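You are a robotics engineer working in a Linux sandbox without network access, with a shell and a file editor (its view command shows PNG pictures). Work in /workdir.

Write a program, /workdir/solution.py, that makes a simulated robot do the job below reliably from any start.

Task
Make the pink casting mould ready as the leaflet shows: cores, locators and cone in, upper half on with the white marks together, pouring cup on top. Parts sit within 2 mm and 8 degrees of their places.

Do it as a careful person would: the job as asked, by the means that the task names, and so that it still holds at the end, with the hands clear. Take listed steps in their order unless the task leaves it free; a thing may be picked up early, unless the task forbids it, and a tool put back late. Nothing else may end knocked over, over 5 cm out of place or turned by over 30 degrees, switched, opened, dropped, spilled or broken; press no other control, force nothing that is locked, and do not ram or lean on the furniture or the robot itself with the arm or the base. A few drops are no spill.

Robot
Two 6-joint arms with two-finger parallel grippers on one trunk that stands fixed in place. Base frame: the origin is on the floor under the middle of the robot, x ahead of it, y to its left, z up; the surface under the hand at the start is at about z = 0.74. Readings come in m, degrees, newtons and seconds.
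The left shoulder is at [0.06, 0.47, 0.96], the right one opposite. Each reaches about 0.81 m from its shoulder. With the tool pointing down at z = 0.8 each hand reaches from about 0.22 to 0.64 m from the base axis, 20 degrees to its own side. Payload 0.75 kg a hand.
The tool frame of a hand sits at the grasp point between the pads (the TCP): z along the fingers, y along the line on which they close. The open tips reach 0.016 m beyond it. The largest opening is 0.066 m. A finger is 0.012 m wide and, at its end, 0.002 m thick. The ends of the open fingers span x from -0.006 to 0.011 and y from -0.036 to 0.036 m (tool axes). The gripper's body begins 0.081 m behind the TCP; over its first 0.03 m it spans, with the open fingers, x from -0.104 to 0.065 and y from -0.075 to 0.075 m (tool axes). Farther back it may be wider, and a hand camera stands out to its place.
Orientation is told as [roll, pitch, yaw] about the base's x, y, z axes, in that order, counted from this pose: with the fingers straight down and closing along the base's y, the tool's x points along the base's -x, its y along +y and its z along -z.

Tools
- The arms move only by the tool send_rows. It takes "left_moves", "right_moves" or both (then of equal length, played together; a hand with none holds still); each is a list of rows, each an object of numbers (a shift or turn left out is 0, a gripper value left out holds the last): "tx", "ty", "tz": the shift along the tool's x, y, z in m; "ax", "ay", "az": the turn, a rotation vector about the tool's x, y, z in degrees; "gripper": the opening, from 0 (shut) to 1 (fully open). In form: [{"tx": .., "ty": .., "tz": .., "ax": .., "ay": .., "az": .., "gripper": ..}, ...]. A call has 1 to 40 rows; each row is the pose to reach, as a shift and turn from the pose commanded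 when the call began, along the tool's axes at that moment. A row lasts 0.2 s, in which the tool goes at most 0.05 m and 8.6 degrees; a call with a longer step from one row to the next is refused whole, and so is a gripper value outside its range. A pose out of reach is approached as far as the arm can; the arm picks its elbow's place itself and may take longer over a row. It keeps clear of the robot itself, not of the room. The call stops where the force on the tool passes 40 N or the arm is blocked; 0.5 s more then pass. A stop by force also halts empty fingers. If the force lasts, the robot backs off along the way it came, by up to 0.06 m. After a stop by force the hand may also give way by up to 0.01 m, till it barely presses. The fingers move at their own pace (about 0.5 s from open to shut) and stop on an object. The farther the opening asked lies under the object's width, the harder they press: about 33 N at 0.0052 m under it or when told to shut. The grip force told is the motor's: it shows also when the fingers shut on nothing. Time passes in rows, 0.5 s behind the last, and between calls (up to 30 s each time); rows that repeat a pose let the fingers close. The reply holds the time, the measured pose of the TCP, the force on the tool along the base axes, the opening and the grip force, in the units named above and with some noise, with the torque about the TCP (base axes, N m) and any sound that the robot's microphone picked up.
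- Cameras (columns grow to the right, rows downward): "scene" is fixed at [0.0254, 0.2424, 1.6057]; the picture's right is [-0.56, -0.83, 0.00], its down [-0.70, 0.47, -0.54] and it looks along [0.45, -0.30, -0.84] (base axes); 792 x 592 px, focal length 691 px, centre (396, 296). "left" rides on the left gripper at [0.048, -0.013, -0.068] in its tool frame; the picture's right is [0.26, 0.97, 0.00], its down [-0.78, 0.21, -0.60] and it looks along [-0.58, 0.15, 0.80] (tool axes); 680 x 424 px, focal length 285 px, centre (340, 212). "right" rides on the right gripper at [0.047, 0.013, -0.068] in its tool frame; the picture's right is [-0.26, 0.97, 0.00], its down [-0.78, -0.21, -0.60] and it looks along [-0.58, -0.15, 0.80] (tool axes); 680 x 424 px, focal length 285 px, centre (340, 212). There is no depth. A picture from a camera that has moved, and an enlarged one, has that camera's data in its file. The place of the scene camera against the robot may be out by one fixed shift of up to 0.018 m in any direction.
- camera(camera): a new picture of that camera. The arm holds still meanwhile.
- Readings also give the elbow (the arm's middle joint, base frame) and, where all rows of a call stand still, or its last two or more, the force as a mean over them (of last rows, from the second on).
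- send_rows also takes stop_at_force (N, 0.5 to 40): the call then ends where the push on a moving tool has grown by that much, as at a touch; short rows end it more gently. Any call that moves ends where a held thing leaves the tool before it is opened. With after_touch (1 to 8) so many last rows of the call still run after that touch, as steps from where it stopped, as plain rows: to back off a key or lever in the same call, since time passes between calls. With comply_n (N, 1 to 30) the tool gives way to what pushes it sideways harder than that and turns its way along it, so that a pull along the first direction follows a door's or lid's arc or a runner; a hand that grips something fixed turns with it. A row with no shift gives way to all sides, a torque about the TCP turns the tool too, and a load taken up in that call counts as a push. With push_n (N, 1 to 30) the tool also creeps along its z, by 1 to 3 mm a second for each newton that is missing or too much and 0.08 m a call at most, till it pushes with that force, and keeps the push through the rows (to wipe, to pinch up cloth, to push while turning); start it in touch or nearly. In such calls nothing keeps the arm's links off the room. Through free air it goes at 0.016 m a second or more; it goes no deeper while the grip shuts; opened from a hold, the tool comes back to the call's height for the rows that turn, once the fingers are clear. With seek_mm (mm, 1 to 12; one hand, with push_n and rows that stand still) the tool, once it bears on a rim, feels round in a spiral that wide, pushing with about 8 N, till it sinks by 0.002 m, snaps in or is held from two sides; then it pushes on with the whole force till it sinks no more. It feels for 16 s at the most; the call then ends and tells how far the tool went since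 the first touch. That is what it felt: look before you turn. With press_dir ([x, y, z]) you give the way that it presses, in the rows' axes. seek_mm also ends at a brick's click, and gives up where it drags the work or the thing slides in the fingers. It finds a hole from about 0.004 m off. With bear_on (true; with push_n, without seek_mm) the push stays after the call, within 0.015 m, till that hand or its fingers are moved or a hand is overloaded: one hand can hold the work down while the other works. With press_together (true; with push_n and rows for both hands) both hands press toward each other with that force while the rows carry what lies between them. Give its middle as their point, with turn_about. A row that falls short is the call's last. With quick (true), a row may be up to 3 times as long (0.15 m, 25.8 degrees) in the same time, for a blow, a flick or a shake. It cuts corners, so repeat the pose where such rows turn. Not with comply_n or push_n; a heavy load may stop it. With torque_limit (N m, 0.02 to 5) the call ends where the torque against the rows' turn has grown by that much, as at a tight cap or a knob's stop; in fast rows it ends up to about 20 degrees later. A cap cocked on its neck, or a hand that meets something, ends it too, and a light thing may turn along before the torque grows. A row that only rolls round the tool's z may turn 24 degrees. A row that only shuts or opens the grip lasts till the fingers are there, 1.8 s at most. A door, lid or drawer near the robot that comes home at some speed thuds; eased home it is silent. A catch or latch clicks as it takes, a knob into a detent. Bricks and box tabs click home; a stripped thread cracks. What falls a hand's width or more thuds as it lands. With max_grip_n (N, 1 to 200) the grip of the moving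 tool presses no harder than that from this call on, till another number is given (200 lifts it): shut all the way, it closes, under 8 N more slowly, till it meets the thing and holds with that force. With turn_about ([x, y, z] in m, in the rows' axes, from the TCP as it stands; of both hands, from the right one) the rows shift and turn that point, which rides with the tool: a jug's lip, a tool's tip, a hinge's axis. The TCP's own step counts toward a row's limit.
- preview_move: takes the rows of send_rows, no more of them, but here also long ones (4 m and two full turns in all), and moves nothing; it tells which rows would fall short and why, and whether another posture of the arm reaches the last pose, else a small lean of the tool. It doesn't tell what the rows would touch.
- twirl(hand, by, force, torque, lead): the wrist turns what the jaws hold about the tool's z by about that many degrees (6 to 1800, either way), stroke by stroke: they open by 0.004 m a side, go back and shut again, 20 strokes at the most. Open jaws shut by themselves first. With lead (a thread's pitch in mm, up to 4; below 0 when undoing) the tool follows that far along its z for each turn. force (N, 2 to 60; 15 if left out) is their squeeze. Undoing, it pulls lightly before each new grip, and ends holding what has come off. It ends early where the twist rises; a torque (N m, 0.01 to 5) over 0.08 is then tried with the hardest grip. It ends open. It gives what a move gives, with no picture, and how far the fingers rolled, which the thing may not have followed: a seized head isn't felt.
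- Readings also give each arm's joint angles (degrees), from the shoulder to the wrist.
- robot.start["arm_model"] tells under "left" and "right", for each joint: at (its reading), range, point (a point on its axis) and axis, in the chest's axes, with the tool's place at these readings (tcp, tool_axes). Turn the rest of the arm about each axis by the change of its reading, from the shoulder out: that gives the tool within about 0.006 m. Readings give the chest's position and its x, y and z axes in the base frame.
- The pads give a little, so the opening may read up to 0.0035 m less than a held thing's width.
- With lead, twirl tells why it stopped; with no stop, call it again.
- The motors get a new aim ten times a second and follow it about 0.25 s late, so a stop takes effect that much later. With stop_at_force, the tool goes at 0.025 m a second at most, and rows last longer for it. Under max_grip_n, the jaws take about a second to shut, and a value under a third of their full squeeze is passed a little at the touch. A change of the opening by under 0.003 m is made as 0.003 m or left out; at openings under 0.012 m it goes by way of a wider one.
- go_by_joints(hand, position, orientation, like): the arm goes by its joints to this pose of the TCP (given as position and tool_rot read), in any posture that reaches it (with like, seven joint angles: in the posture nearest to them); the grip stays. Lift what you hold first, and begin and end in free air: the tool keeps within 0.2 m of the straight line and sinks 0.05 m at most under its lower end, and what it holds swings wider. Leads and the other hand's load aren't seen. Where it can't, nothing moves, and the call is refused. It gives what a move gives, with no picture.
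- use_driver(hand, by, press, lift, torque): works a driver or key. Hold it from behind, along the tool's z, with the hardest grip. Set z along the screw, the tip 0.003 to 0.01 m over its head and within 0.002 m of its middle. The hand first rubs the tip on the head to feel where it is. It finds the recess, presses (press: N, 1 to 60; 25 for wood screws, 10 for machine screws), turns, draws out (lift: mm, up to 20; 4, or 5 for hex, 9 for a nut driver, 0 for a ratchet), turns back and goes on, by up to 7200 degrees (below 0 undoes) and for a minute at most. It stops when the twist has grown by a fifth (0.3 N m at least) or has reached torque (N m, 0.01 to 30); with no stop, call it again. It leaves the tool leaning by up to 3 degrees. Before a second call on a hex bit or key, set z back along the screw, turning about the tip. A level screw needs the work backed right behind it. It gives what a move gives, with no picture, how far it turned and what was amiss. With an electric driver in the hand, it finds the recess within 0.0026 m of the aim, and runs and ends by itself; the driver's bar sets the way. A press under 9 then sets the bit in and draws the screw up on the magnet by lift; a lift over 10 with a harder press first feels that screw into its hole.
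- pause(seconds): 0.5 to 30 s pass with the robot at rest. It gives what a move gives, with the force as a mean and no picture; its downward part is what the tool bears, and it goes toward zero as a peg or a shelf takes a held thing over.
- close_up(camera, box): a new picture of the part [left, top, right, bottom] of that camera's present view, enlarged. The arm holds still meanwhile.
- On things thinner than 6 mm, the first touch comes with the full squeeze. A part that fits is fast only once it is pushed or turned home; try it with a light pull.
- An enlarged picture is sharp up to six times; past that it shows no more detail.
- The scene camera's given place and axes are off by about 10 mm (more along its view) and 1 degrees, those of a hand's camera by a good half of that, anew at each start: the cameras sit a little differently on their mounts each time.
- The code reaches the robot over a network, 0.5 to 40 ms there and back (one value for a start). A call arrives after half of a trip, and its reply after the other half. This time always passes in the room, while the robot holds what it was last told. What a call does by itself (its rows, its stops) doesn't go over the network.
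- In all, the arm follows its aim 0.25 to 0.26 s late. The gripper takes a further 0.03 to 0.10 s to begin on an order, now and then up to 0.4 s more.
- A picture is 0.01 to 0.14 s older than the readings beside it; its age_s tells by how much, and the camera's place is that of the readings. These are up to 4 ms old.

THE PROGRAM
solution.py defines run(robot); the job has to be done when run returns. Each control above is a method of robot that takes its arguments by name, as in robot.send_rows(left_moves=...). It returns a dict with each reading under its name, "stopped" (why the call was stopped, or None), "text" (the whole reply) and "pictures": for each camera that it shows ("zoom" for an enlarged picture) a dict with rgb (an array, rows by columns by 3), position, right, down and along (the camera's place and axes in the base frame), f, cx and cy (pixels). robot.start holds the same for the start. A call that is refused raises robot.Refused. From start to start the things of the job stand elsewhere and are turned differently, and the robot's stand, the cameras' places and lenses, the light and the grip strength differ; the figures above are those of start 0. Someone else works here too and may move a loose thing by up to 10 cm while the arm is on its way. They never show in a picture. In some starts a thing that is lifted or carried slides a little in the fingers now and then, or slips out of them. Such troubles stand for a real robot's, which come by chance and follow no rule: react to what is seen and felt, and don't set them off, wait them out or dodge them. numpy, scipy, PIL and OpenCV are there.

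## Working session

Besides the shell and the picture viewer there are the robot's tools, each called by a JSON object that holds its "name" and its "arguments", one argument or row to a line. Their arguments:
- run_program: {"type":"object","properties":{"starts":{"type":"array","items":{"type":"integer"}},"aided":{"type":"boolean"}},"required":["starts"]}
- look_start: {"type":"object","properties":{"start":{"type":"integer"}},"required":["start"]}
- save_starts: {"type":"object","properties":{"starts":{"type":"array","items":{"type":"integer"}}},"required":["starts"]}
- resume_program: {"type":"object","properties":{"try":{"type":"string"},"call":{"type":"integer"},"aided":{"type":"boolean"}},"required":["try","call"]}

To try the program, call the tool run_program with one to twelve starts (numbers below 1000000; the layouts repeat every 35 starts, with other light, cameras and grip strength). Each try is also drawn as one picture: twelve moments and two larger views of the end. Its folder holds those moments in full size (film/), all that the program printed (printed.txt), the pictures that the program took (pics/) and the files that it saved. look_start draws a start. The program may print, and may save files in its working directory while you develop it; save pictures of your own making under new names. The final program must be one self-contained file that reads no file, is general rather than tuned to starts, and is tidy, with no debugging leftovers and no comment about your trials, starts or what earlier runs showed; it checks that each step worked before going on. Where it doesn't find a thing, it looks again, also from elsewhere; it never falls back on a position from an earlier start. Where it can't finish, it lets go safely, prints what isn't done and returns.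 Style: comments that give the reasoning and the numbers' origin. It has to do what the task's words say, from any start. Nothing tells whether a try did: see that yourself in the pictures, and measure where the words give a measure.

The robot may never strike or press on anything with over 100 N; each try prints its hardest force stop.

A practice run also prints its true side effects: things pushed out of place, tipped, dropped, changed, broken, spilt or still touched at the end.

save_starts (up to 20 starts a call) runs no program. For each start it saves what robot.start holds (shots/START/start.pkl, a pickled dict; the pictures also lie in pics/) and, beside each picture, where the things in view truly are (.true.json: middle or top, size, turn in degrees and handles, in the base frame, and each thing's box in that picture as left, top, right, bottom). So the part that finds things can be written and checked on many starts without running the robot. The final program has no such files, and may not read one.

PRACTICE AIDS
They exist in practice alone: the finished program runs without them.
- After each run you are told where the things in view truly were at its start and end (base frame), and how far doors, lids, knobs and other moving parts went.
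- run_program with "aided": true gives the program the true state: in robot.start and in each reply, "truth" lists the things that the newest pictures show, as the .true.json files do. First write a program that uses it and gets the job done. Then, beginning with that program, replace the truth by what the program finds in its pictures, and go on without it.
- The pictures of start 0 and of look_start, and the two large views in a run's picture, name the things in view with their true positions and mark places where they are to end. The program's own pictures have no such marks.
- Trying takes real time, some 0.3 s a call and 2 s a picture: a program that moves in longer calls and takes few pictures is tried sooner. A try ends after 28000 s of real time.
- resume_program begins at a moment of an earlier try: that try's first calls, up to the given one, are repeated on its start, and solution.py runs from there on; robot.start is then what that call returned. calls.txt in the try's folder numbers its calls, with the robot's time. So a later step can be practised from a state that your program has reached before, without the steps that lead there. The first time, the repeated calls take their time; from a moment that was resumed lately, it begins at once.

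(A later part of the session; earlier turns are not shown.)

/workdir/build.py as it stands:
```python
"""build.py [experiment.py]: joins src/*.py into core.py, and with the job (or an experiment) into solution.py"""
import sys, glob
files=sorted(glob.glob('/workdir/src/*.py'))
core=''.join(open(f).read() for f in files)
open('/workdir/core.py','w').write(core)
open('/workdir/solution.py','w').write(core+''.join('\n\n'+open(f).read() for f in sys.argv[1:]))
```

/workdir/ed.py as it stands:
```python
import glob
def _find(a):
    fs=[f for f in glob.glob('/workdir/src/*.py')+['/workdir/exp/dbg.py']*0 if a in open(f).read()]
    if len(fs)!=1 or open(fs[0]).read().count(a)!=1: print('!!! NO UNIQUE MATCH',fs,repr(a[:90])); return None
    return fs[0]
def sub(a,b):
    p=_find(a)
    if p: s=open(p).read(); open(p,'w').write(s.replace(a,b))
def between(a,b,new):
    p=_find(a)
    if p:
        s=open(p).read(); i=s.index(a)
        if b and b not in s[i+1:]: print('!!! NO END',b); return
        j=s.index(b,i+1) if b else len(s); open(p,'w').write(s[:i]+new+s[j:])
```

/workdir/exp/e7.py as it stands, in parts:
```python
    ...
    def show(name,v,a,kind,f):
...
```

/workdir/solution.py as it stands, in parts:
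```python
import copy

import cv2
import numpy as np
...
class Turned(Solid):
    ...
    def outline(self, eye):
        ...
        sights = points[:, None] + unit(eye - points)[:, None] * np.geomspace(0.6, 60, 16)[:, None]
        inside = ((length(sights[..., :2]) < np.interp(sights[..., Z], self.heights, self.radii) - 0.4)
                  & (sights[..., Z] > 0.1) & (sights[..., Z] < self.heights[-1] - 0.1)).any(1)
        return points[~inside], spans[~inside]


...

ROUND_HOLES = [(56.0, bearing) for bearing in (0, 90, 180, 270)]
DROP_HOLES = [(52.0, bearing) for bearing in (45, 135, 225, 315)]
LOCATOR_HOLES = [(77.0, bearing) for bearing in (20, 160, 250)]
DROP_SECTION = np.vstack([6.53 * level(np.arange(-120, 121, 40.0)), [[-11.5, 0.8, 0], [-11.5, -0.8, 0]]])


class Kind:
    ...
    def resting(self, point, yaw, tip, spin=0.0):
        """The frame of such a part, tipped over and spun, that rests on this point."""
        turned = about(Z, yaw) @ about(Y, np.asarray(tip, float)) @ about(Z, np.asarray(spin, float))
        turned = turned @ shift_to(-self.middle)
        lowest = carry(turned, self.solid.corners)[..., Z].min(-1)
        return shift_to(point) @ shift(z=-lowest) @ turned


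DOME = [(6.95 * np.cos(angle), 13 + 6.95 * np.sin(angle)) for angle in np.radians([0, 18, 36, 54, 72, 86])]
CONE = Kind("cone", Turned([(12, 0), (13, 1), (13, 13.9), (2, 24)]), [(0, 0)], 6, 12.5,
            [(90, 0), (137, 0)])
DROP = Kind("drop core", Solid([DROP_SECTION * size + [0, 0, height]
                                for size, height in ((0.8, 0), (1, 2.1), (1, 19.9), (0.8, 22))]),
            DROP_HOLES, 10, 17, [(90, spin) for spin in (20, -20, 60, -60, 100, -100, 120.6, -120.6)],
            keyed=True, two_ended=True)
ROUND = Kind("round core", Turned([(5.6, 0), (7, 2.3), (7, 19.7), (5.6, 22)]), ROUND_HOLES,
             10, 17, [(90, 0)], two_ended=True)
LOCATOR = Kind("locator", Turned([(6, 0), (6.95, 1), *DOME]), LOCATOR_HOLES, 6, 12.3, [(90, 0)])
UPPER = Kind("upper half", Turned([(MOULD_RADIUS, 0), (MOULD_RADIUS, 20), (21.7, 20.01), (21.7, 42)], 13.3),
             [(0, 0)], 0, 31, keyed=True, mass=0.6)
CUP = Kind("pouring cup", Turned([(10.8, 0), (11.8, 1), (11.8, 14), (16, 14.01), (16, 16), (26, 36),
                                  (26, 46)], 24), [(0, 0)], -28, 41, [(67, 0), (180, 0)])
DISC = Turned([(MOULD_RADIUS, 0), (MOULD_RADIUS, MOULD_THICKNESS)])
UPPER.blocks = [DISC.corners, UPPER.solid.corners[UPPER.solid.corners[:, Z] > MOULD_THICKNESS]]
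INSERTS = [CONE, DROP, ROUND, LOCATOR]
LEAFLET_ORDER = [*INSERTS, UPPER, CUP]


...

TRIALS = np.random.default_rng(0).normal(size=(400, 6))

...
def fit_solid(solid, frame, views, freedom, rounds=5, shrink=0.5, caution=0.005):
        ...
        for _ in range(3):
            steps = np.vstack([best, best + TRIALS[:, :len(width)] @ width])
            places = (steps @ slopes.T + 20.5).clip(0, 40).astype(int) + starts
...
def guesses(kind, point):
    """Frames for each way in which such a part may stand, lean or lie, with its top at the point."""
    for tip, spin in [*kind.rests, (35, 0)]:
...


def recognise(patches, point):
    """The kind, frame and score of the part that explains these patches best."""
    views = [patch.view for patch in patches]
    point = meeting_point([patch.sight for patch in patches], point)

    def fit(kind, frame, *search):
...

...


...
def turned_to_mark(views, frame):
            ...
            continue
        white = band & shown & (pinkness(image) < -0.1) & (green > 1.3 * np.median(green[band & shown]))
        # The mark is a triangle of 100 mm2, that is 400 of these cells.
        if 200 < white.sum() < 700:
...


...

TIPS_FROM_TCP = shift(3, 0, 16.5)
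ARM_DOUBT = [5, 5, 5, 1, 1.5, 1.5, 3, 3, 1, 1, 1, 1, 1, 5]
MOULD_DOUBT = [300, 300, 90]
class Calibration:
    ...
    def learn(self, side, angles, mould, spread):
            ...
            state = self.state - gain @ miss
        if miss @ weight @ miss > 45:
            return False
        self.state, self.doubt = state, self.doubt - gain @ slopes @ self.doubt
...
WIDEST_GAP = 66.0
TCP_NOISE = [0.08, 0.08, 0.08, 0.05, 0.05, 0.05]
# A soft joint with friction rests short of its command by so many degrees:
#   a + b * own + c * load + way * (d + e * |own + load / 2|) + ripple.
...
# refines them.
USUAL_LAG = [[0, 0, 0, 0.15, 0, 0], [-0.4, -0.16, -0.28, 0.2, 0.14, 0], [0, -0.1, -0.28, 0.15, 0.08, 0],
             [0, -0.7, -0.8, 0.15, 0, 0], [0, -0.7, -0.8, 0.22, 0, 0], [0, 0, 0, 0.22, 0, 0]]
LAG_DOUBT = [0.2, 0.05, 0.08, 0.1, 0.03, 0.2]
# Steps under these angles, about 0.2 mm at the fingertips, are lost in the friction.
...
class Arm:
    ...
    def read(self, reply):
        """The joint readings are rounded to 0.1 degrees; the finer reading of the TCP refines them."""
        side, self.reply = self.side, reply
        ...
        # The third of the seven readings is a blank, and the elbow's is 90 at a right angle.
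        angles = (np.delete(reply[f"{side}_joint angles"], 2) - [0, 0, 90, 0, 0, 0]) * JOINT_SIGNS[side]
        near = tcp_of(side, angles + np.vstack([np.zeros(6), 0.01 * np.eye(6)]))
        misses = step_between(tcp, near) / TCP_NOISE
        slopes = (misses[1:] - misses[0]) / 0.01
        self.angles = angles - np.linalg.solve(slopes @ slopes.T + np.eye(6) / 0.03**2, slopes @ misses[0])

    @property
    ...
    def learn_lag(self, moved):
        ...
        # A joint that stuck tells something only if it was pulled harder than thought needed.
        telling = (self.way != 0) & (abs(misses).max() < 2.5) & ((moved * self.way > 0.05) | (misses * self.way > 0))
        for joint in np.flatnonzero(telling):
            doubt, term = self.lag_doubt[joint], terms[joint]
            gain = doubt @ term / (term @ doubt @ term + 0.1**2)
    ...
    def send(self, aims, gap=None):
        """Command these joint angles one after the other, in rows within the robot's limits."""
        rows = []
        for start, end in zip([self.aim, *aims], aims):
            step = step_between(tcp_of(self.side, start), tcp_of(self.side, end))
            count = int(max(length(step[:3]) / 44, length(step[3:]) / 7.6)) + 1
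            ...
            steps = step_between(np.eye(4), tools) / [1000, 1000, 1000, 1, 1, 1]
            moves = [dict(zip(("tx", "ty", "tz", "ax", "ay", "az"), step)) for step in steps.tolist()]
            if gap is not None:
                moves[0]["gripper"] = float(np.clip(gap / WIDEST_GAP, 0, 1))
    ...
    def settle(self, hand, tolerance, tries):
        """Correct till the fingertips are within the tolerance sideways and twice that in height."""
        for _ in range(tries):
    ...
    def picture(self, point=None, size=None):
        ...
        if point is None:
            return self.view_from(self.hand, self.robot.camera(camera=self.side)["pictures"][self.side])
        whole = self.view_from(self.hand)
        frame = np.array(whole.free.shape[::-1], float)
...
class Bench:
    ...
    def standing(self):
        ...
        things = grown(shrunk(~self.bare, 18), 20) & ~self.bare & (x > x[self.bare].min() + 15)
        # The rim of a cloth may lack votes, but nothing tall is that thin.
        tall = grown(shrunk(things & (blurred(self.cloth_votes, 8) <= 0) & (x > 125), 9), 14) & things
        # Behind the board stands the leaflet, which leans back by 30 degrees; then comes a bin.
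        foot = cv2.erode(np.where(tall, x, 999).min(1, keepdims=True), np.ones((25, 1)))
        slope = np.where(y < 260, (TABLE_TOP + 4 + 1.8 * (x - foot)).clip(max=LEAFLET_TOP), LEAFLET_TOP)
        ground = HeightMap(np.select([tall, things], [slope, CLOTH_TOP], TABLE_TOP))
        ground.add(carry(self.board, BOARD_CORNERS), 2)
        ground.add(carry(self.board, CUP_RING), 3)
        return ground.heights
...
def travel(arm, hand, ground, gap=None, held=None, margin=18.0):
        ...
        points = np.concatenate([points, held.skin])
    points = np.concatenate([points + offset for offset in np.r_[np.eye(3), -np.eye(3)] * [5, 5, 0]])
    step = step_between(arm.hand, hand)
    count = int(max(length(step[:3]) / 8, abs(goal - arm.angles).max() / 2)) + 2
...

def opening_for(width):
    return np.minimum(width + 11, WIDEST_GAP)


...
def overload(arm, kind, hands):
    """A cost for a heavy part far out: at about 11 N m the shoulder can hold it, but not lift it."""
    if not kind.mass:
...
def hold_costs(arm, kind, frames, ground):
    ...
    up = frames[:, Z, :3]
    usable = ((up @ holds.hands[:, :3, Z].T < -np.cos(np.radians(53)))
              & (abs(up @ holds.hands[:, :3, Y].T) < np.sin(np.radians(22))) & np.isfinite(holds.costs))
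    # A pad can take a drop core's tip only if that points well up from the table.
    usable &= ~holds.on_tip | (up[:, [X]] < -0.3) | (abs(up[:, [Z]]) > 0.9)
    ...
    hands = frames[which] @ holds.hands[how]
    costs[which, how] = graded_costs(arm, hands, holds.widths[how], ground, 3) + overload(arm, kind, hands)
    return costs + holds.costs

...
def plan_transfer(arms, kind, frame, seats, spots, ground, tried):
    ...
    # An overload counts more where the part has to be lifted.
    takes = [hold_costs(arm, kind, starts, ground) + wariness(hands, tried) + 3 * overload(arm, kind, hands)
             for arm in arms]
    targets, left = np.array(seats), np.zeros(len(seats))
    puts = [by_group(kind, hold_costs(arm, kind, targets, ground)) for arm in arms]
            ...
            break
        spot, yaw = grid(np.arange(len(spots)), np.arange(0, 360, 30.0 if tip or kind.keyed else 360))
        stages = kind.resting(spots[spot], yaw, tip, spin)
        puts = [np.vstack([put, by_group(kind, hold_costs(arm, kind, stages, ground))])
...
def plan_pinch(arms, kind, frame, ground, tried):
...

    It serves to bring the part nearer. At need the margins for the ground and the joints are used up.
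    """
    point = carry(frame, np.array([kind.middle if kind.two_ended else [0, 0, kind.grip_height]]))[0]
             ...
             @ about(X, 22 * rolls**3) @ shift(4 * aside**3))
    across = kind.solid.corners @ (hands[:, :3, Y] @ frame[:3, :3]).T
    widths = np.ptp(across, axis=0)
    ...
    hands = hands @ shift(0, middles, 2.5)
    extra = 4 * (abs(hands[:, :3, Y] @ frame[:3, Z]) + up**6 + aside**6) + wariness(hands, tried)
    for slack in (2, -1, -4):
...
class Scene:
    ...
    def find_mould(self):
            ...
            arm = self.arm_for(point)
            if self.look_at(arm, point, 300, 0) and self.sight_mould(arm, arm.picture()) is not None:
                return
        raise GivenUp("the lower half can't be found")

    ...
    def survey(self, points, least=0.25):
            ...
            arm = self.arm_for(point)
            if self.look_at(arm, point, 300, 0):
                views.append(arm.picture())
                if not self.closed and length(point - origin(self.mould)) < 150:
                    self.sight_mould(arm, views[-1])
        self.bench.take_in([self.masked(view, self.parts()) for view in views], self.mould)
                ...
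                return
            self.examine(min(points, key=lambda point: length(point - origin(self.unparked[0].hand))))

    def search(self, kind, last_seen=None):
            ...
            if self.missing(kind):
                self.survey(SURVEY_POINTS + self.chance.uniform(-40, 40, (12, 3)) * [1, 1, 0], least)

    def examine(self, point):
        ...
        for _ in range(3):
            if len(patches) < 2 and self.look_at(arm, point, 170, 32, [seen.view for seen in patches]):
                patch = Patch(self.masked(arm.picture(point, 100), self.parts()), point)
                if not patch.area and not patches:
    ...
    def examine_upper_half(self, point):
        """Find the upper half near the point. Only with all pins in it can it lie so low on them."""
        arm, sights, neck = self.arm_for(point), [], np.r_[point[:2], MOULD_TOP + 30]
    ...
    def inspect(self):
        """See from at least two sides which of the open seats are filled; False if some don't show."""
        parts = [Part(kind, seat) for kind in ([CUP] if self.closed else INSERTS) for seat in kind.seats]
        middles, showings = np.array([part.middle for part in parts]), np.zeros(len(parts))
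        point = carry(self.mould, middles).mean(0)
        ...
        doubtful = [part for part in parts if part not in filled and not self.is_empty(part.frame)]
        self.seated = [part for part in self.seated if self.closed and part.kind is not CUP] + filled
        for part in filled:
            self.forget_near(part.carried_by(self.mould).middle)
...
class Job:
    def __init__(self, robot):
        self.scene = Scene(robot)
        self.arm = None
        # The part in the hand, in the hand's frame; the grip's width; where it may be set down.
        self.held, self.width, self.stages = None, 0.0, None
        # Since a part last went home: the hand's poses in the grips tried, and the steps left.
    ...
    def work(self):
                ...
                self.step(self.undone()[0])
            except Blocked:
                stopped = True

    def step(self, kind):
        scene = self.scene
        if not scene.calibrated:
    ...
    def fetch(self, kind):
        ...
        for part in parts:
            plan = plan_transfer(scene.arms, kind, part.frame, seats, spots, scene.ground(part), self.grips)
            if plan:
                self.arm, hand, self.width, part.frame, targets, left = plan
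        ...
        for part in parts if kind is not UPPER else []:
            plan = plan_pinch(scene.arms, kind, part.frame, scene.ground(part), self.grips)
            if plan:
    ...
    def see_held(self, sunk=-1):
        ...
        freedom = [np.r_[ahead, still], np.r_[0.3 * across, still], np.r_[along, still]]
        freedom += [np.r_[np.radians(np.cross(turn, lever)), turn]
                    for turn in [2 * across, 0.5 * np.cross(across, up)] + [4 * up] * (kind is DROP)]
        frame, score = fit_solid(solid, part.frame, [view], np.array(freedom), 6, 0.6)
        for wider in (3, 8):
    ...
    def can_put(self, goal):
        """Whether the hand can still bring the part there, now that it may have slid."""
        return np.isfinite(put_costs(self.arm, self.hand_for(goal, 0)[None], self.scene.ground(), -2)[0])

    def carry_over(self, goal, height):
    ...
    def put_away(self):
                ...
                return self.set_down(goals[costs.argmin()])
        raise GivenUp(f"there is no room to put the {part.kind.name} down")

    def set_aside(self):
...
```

```bash
cd /workdir && cat > /tmp/e1.py <<'EOF'
import sys; sys.path.insert(0,'/workdir')
from ed import *
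sub('''import copy

import cv2''','''"""Make the pink casting mould ready, in the leaflet's order: the cone, four drop cores, four round
cores and three locators into the lower half, then the upper half, then the pouring cup.

The holes leave well under a millimetre of play, while the hands lie several millimetres and degrees
from where they are read. So all is measured with the hand cameras: each arm is calibrated on the
lower half's engraving, and before a part goes in, one camera measures both it and its hole. Parts
may be moved or slip, so every step ends with a check, and what has gone missing is searched for.
"""

import copy

import cv2''')
sub('''        inside = ((length(sights[..., :2]) < np.interp(sights[..., Z], self.heights, self.radii) - 0.4)
                  & (sights[..., Z] > 0.1) & (sights[..., Z] < self.heights[-1] - 0.1)).any(1)
''','''        out, up = length(sights[..., :2]), sights[..., Z]
        inside = ((out < np.interp(up, self.heights, self.radii) - 0.4)
                  & (up > 0.1) & (up < self.heights[-1] - 0.1)).any(1)
''')
sub('''ROUND_HOLES = [(56.0''','''# Each hole by its distance from the lower half's middle and its bearing from the white mark.
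ROUND_HOLES = [(56.0''')
sub('''DROP_SECTION = np.vstack([6.53 * level(np.arange(-120, 121, 40.0)), [[-11.5, 0.8, 0], [-11.5, -0.8, 0]]])
''','''# A drop core has a faceted round back and a blunt tip, which points at the middle when seated.
DROP_SECTION = np.vstack([6.53 * level(np.arange(-120, 121, 40.0)),
                          [[-11.5, 0.8, 0], [-11.5, -0.8, 0]]])
''')
sub('''        turned = about(Z, yaw) @ about(Y, np.asarray(tip, float)) @ about(Z, np.asarray(spin, float))
        turned = turned @ shift_to(-self.middle)
''','''        turned = about(Z, yaw) @ about(Y, tip) @ about(Z, spin) @ shift_to(-self.middle)
''')
between('DOME = [(6.95','DISC = Turned','''DOME = [(6.95 * np.cos(angle), 13 + 6.95 * np.sin(angle))
        for angle in np.radians([0, 18, 36, 54, 72, 86])]
CONE = Kind("cone", Turned([(12, 0), (13, 1), (13, 13.9), (2, 24)]),
            holes=[(0, 0)], depth=6, grip_height=12.5, rests=[(90, 0), (137, 0)])
DROP = Kind("drop core", Solid([DROP_SECTION * size + [0, 0, height]
                                for size, height in ((0.8, 0), (1, 2.1), (1, 19.9), (0.8, 22))]),
            holes=DROP_HOLES, depth=10, grip_height=17, keyed=True, two_ended=True,
            rests=[(90, spin) for spin in (20, -20, 60, -60, 100, -100, 120.6, -120.6)])
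ROUND = Kind("round core", Turned([(5.6, 0), (7, 2.3), (7, 19.7), (5.6, 22)]),
             holes=ROUND_HOLES, depth=10, grip_height=17, rests=[(90, 0)], two_ended=True)
LOCATOR = Kind("locator", Turned([(6, 0), (6.95, 1), *DOME]),
               holes=LOCATOR_HOLES, depth=6, grip_height=12.3, rests=[(90, 0)])
UPPER = Kind("upper half",
             Turned([(MOULD_RADIUS, 0), (MOULD_RADIUS, 20), (21.7, 20.01), (21.7, 42)], bore=13.3),
             holes=[(0, 0)], depth=0, grip_height=31, keyed=True, mass=0.6)
CUP = Kind("pouring cup", Turned([(10.8, 0), (11.8, 1), (11.8, 14), (16, 14.01), (16, 16), (26, 36),
                                  (26, 46)], bore=24),
           holes=[(0, 0)], depth=-28, grip_height=41, rests=[(67, 0), (180, 0)])
''')
sub('"""Frames for each way in which such a part may stand, lean or lie, with its top at the point."""','"""Frames for each way in which such a part may stand, lean or lie, its top at the point."""')
sub('''        white = band & shown & (pinkness(image) < -0.1) & (green > 1.3 * np.median(green[band & shown]))
''','''        bright = green > 1.3 * np.median(green[band & shown])
        white = band & shown & bright & (pinkness(image) < -0.1)
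''')
between('USUAL_LAG = [[','LAG_DOUBT = [','''USUAL_LAG = [[0.0, 0.00, 0.00, 0.15, 0.00, 0],
             [-0.4, -0.16, -0.28, 0.20, 0.14, 0],
             [0.0, -0.10, -0.28, 0.15, 0.08, 0],
             [0.0, -0.70, -0.80, 0.15, 0.00, 0],
             [0.0, -0.70, -0.80, 0.22, 0.00, 0],
             [0.0, 0.00, 0.00, 0.22, 0.00, 0]]
''')
sub('"""The joint readings are rounded to 0.1 degrees; the finer reading of the TCP refines them."""','"""The joint readings are rounded to 0.1 degrees; the finer TCP reading refines them."""')
sub('''        angles = (np.delete(reply[f"{side}_joint angles"], 2) - [0, 0, 90, 0, 0, 0]) * JOINT_SIGNS[side]
''','''        angles = np.delete(reply[f"{side}_joint angles"], 2) - [0, 0, 90, 0, 0, 0]
        angles = angles * JOINT_SIGNS[side]
''')
sub('''        self.angles = angles - np.linalg.solve(slopes @ slopes.T + np.eye(6) / 0.03**2, slopes @ misses[0])
''','''        certainty = slopes @ slopes.T + np.eye(6) / ROUNDING_NOISE**2
        self.angles = angles - np.linalg.solve(certainty, slopes @ misses[0])
''')
sub('''TCP_NOISE = [0.08, 0.08, 0.08, 0.05, 0.05, 0.05]
''','''# The scatter of a reading of the TCP, and that of an angle which is rounded to 0.1 degrees.
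TCP_NOISE, ROUNDING_NOISE = [0.08, 0.08, 0.08, 0.05, 0.05, 0.05], 0.03
''')
sub('''        telling = (self.way != 0) & (abs(misses).max() < 2.5) & ((moved * self.way > 0.05) | (misses * self.way > 0))
        for joint in np.flatnonzero(telling):
''','''        telling = (moved * self.way > 0.05) | (misses * self.way > 0)
        for joint in np.flatnonzero(telling & (abs(misses).max() < 2.5)):
''')
sub('''            moves = [dict(zip(("tx", "ty", "tz", "ax", "ay", "az"), step)) for step in steps.tolist()]
''','''            moves = [dict(zip(("tx", "ty", "tz", "ax", "ay", "az"), row)) for row in steps.tolist()]
''')
sub('"""Correct till the fingertips are within the tolerance sideways and twice that in height."""','"""Correct till the fingertips are within the tolerance sideways, twice that in height."""')
sub('''            return self.view_from(self.hand, self.robot.camera(camera=self.side)["pictures"][self.side])
''','''            reply = self.robot.camera(camera=self.side)
            return self.view_from(self.hand, reply["pictures"][self.side])
''')
between('''        # The rim of a cloth may lack votes''','''        ground = HeightMap(np.select''','''        # The rim of a cloth may lack votes, but nothing tall is that thin.
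        no_cloth = things & (blurred(self.cloth_votes, 8) <= 0) & (x > 125)
        tall = grown(shrunk(no_cloth, 9), 14) & things
        # Behind the board stands the leaflet, which leans back by 30 degrees; then comes a bin.
        foot = cv2.erode(np.where(tall, x, 999).min(1, keepdims=True), np.ones((25, 1)))
        leaflet = (TABLE_TOP + 4 + 1.8 * (x - foot)).clip(max=LEAFLET_TOP)
        slope = np.where(y < 260, leaflet, LEAFLET_TOP)
''')
sub('''    points = np.concatenate([points + offset for offset in np.r_[np.eye(3), -np.eye(3)] * [5, 5, 0]])
''','''    # On its way the hand strays sideways by up to 5 mm.
    strays = np.r_[np.eye(3), -np.eye(3)] * [5, 5, 0]
    points = np.concatenate([points + stray for stray in strays])
''')
sub('"""A cost for a heavy part far out: at about 11 N m the shoulder can hold it, but not lift it."""','"""A cost for a heavy part far out: at about 11 N m the shoulder holds it but can\'t lift it."""')
between('''    usable = ((up @ holds.hands''','''    # A pad can take a drop''','''    # Leaning more, the gripper's body or the lower finger would touch the bench.
    usable = ((up @ holds.hands[:, :3, Z].T < -np.cos(np.radians(53))) & np.isfinite(holds.costs)
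              & (abs(up @ holds.hands[:, :3, Y].T) < np.sin(np.radians(22))))
''')
sub('''    costs[which, how] = graded_costs(arm, hands, holds.widths[how], ground, 3) + overload(arm, kind, hands)
''','''    costs[which, how] = (graded_costs(arm, hands, holds.widths[how], ground, 3)
                         + overload(arm, kind, hands))
''')
sub('''    takes = [hold_costs(arm, kind, starts, ground) + wariness(hands, tried) + 3 * overload(arm, kind, hands)
             for arm in arms]
''','''    takes = [hold_costs(arm, kind, starts, ground) + wariness(hands, tried)
             + 3 * overload(arm, kind, hands) for arm in arms]
''')
sub('''        spot, yaw = grid(np.arange(len(spots)), np.arange(0, 360, 30.0 if tip or kind.keyed else 360))
''','''        yaws = np.arange(0, 360, 30.0) if tip or kind.keyed else np.zeros(1)
        spot, yaw = grid(np.arange(len(spots)), yaws)
''')
sub('''    It serves to bring the part nearer. At need the margins for the ground and the joints are used up.
''','''    It serves to bring the part nearer. At need it uses up the margins for ground and joints.
''')
between('''    across = kind.solid.corners @ (hands''','''    extra = 4 *''','''    closing = hands[:, :3, Y]
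    across = kind.solid.corners @ (closing @ frame[:3, :3]).T
    across += ((origin(frame) - origin(hands)) * closing).sum(1)
    widths = np.ptp(across, axis=0)
    hands = hands @ shift(0, (across.max(0) + across.min(0)) / 2, 2.5)
''')
sub('''extra = 4 * (abs(hands[:, :3, Y] @ frame[:3, Z])''','''extra = 4 * (abs(closing @ frame[:3, Z])''')
sub('''            if self.look_at(arm, point, 300, 0) and self.sight_mould(arm, arm.picture()) is not None:
                return
''','''            if self.look_at(arm, point, 300, 0):
                if self.sight_mould(arm, arm.picture()) is not None:
                    return
''')
sub('''            self.examine(min(points, key=lambda point: length(point - origin(self.unparked[0].hand))))
''','''            hand = origin(self.unparked[0].hand)
            self.examine(min(points, key=lambda point: length(point - hand)))
''')
sub('''                self.survey(SURVEY_POINTS + self.chance.uniform(-40, 40, (12, 3)) * [1, 1, 0], least)
''','''                offsets = self.chance.uniform(-40, 40, np.shape(SURVEY_POINTS)) * [1, 1, 0]
                self.survey(SURVEY_POINTS + offsets, least)
''')
sub('''            if len(patches) < 2 and self.look_at(arm, point, 170, 32, [seen.view for seen in patches]):
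''','''            views = [patch.view for patch in patches]
            if len(views) < 2 and self.look_at(arm, point, 170, 32, views):
''')
sub('"""Find the upper half near the point. Only with all pins in it can it lie so low on them."""','"""Find the upper half near the point. It lies flat on the lower one only in its seat."""')
sub('''"""See from at least two sides which of the open seats are filled; False if some don't show."""''','''"""See from two sides or more which open seats are filled; False if some don't show."""''')
sub('''        parts = [Part(kind, seat) for kind in ([CUP] if self.closed else INSERTS) for seat in kind.seats]
''','''        kinds = [CUP] if self.closed else INSERTS
        parts = [Part(kind, seat) for kind in kinds for seat in kind.seats]
''')
sub('''        self.seated = [part for part in self.seated if self.closed and part.kind is not CUP] + filled
''','''        hidden = [part for part in self.seated if self.closed and part.kind is not CUP]
        self.seated = hidden + filled
''')
sub('''            plan = plan_transfer(scene.arms, kind, part.frame, seats, spots, scene.ground(part), self.grips)
''','''            ground = scene.ground(without=part)
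            plan = plan_transfer(scene.arms, kind, part.frame, seats, spots, ground, self.grips)
''')
sub('''plan = plan_pinch(scene.arms, kind, part.frame, scene.ground(part), self.grips)''','''plan = plan_pinch(scene.arms, kind, part.frame, scene.ground(without=part), self.grips)''')
sub('''        freedom += [np.r_[np.radians(np.cross(turn, lever)), turn]
                    for turn in [2 * across, 0.5 * np.cross(across, up)] + [4 * up] * (kind is DROP)]
''','''        turns = [2 * across, 0.5 * np.cross(across, up)] + [4 * up] * (kind is DROP)
        freedom += [np.r_[np.radians(np.cross(turn, lever)), turn] for turn in turns]
''')
sub('''        return np.isfinite(put_costs(self.arm, self.hand_for(goal, 0)[None], self.scene.ground(), -2)[0])
''','''        hands = self.hand_for(goal, 0)[None]
        return np.isfinite(put_costs(self.arm, hands, self.scene.ground(), -2)[0])
''')
sub('''TRIALS = np.random''','''RANDOM_STEPS = np.random''')
sub('best + TRIALS[:, :len(width)] @ width','best + RANDOM_STEPS[:, :len(width)] @ width')
# refusals are handled like stops, and a part can always be put down
sub('''        self.scene = Scene(robot)
        self.arm = None
''','''        self.scene = Scene(robot)
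        self.mishaps = (Blocked, robot.Refused)
        self.arm = None
''')
sub('''            except Blocked:
                stopped = True
''','''            except self.mishaps:
                stopped = True
''')
sub('''        raise GivenUp(f"there is no room to put the {part.kind.name} down")
''','''        # With no spot in reach, it is lowered onto what lies under it.
        return self.set_down(shift(z=-ground.clearance(np.eye(4), part.skin)) @ part.frame)
''')
sub('''            except Blocked:
                continue
            except GivenUp:
                return
''','''            except self.mishaps:
                continue
''')
sub('''TIPS_FROM_TCP = shift(3, 0, 16.5)
''','''# The hand's frame lies between the fingertips, which the robot's description puts here.
TIPS_FROM_TCP = shift(3, 0, 16.5)
# How far each term may be off: together "some millimetres and 2 to 6 degrees", as described.
''')
sub('''        if miss @ weight @ miss > 45:
''','''        # Six terms of noise add up to about 6; 45 is far beyond chance.
        if miss @ weight @ miss > 45:
''')
sub('''        rows = []
        for start, end in zip''','''        rows = []
        # A row may go 50 mm and 8.6 degrees; a way that is straight in the joints is a bit longer.
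        for start, end in zip''')
sub('''def opening_for(width):
''','''def opening_for(width):
    """5.5 mm a side is well over the hand's miss, and still fits between the seated parts."""
''')
EOF
./py /tmp/e1.py; python build.py; awk 'length>100{print FILENAME":"FNR": "$0}' src/*.py; python -c "import ast;ast.parse(open('solution.py').read())"; cat py
```

```text
#!/bin/bash
cd /workdir; PYTHONPATH=/workdir:$PYTHONPATH exec python "$@"
```

```bash
cd /workdir && cat > exp/unused.py <<'EOF'
import ast,re,collections
s=open('/workdir/core.py').read(); t=ast.parse(s)
uses=collections.Counter()
for n in ast.walk(t):
    if isinstance(n,ast.Name) and isinstance(n.ctx,ast.Load): uses[n.id]+=1
    if isinstance(n,ast.Attribute) and isinstance(n.ctx,ast.Load): uses[n.attr]+=1
for n in ast.walk(t):
    if isinstance(n,(ast.FunctionDef,ast.ClassDef)) and not uses[n.name] and not n.name.startswith('__'): print('unused def',n.name)
    if isinstance(n,ast.Name) and isinstance(n.ctx,ast.Store) and not uses[n.id]: print('unused name',n.id,n.lineno)
    if isinstance(n,ast.Attribute) and isinstance(n.ctx,ast.Store) and not uses[n.attr]: print('unused attr',n.attr,n.lineno)
    if isinstance(n,ast.FunctionDef):
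        loads={m.id for m in ast.walk(n) if isinstance(m,ast.Name) and isinstance(m.ctx,ast.Load)}
        for a in n.args.args:
            if a.arg not in loads and a.arg!='self': print('unused arg',n.name,a.arg)
        for m in ast.walk(n):
            if isinstance(m,ast.Name) and isinstance(m.ctx,ast.Store) and m.id not in loads and m.id!='_': print('unused local',n.name,m.id)
EOF
./py exp/unused.py | grep -v " _ "; cat exp/mc.py | head -40; grep -n -i -E "trial|start[s ]|earlier|run[s ]" solution.py | grep -E '#|"""'
```

```text
unused def run
from dev import *
import sys
KN={k.name:k for k in LEAFLET_ORDER}
rng=np.random.default_rng(1); bad=[]; n=0
for run in sorted(glob.glob('runs/018_*')+glob.glob('runs/017_*')):
    state,fixed,bare,board,loose=pickle.load(open(run+'/scene.pkl','rb'))
    class R: pass
    R.start=pickle.load(open('shots/%s/start.pkl'%run.split('start')[1],'rb'))
    s=Scene(R); s.calibration.state=state; s.bench.fixed=fixed.astype(np.float32); s.bench.bare=np.unpackbits(bare).reshape(800,500)>0; s.bench.board=board; s.mould_found=True
    allp=[Part(KN[n_],f) for n_,f in loose]
    for p in allp:
        if p.kind is UPPER: continue
        rank=LEAFLET_ORDER.index(p.kind)
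        s.loose=[q for q in allp if q is not p and LEAFLET_ORDER.index(q.kind)>=rank]
        s.seated=[Part(k,x) for k in LEAFLET_ORDER[:rank+1] for x in k.seats][:-1]
        g=s.ground()
        for t in range(20):
            d=rng.uniform(50,100)*level(rng.uniform(0,360)); q=p.carried_by(shift_to(d)).righted()
            h=g.at(q.corners)
            if h.max()!=h.min() or h.max()>753: continue
            q=q.carried_by(shift(z=h.max()-q.corners[:,2].min())); n+=1
            if plan_pinch(s.arms,q.kind,q.frame,g,[]) is None: bad.append(q); print(run[5:],q.kind.name,q.middle.round(),'%.0f'%lean(q.frame),'reach %.0f'%min(length((q.middle-x)[:2]) for x in SHOULDERS.values()),flush=True)
            break
print(len(bad),n)
128:# inside their ranges, since the command has to run ahead of the joint.
884:        """The lower half may have moved: start its place afresh from this frame."""
```

```bash
cd /workdir && python build.py exp/dbg.py && rm -rf runs/01[0-8]_*/pics
```

```text
(no output)
```

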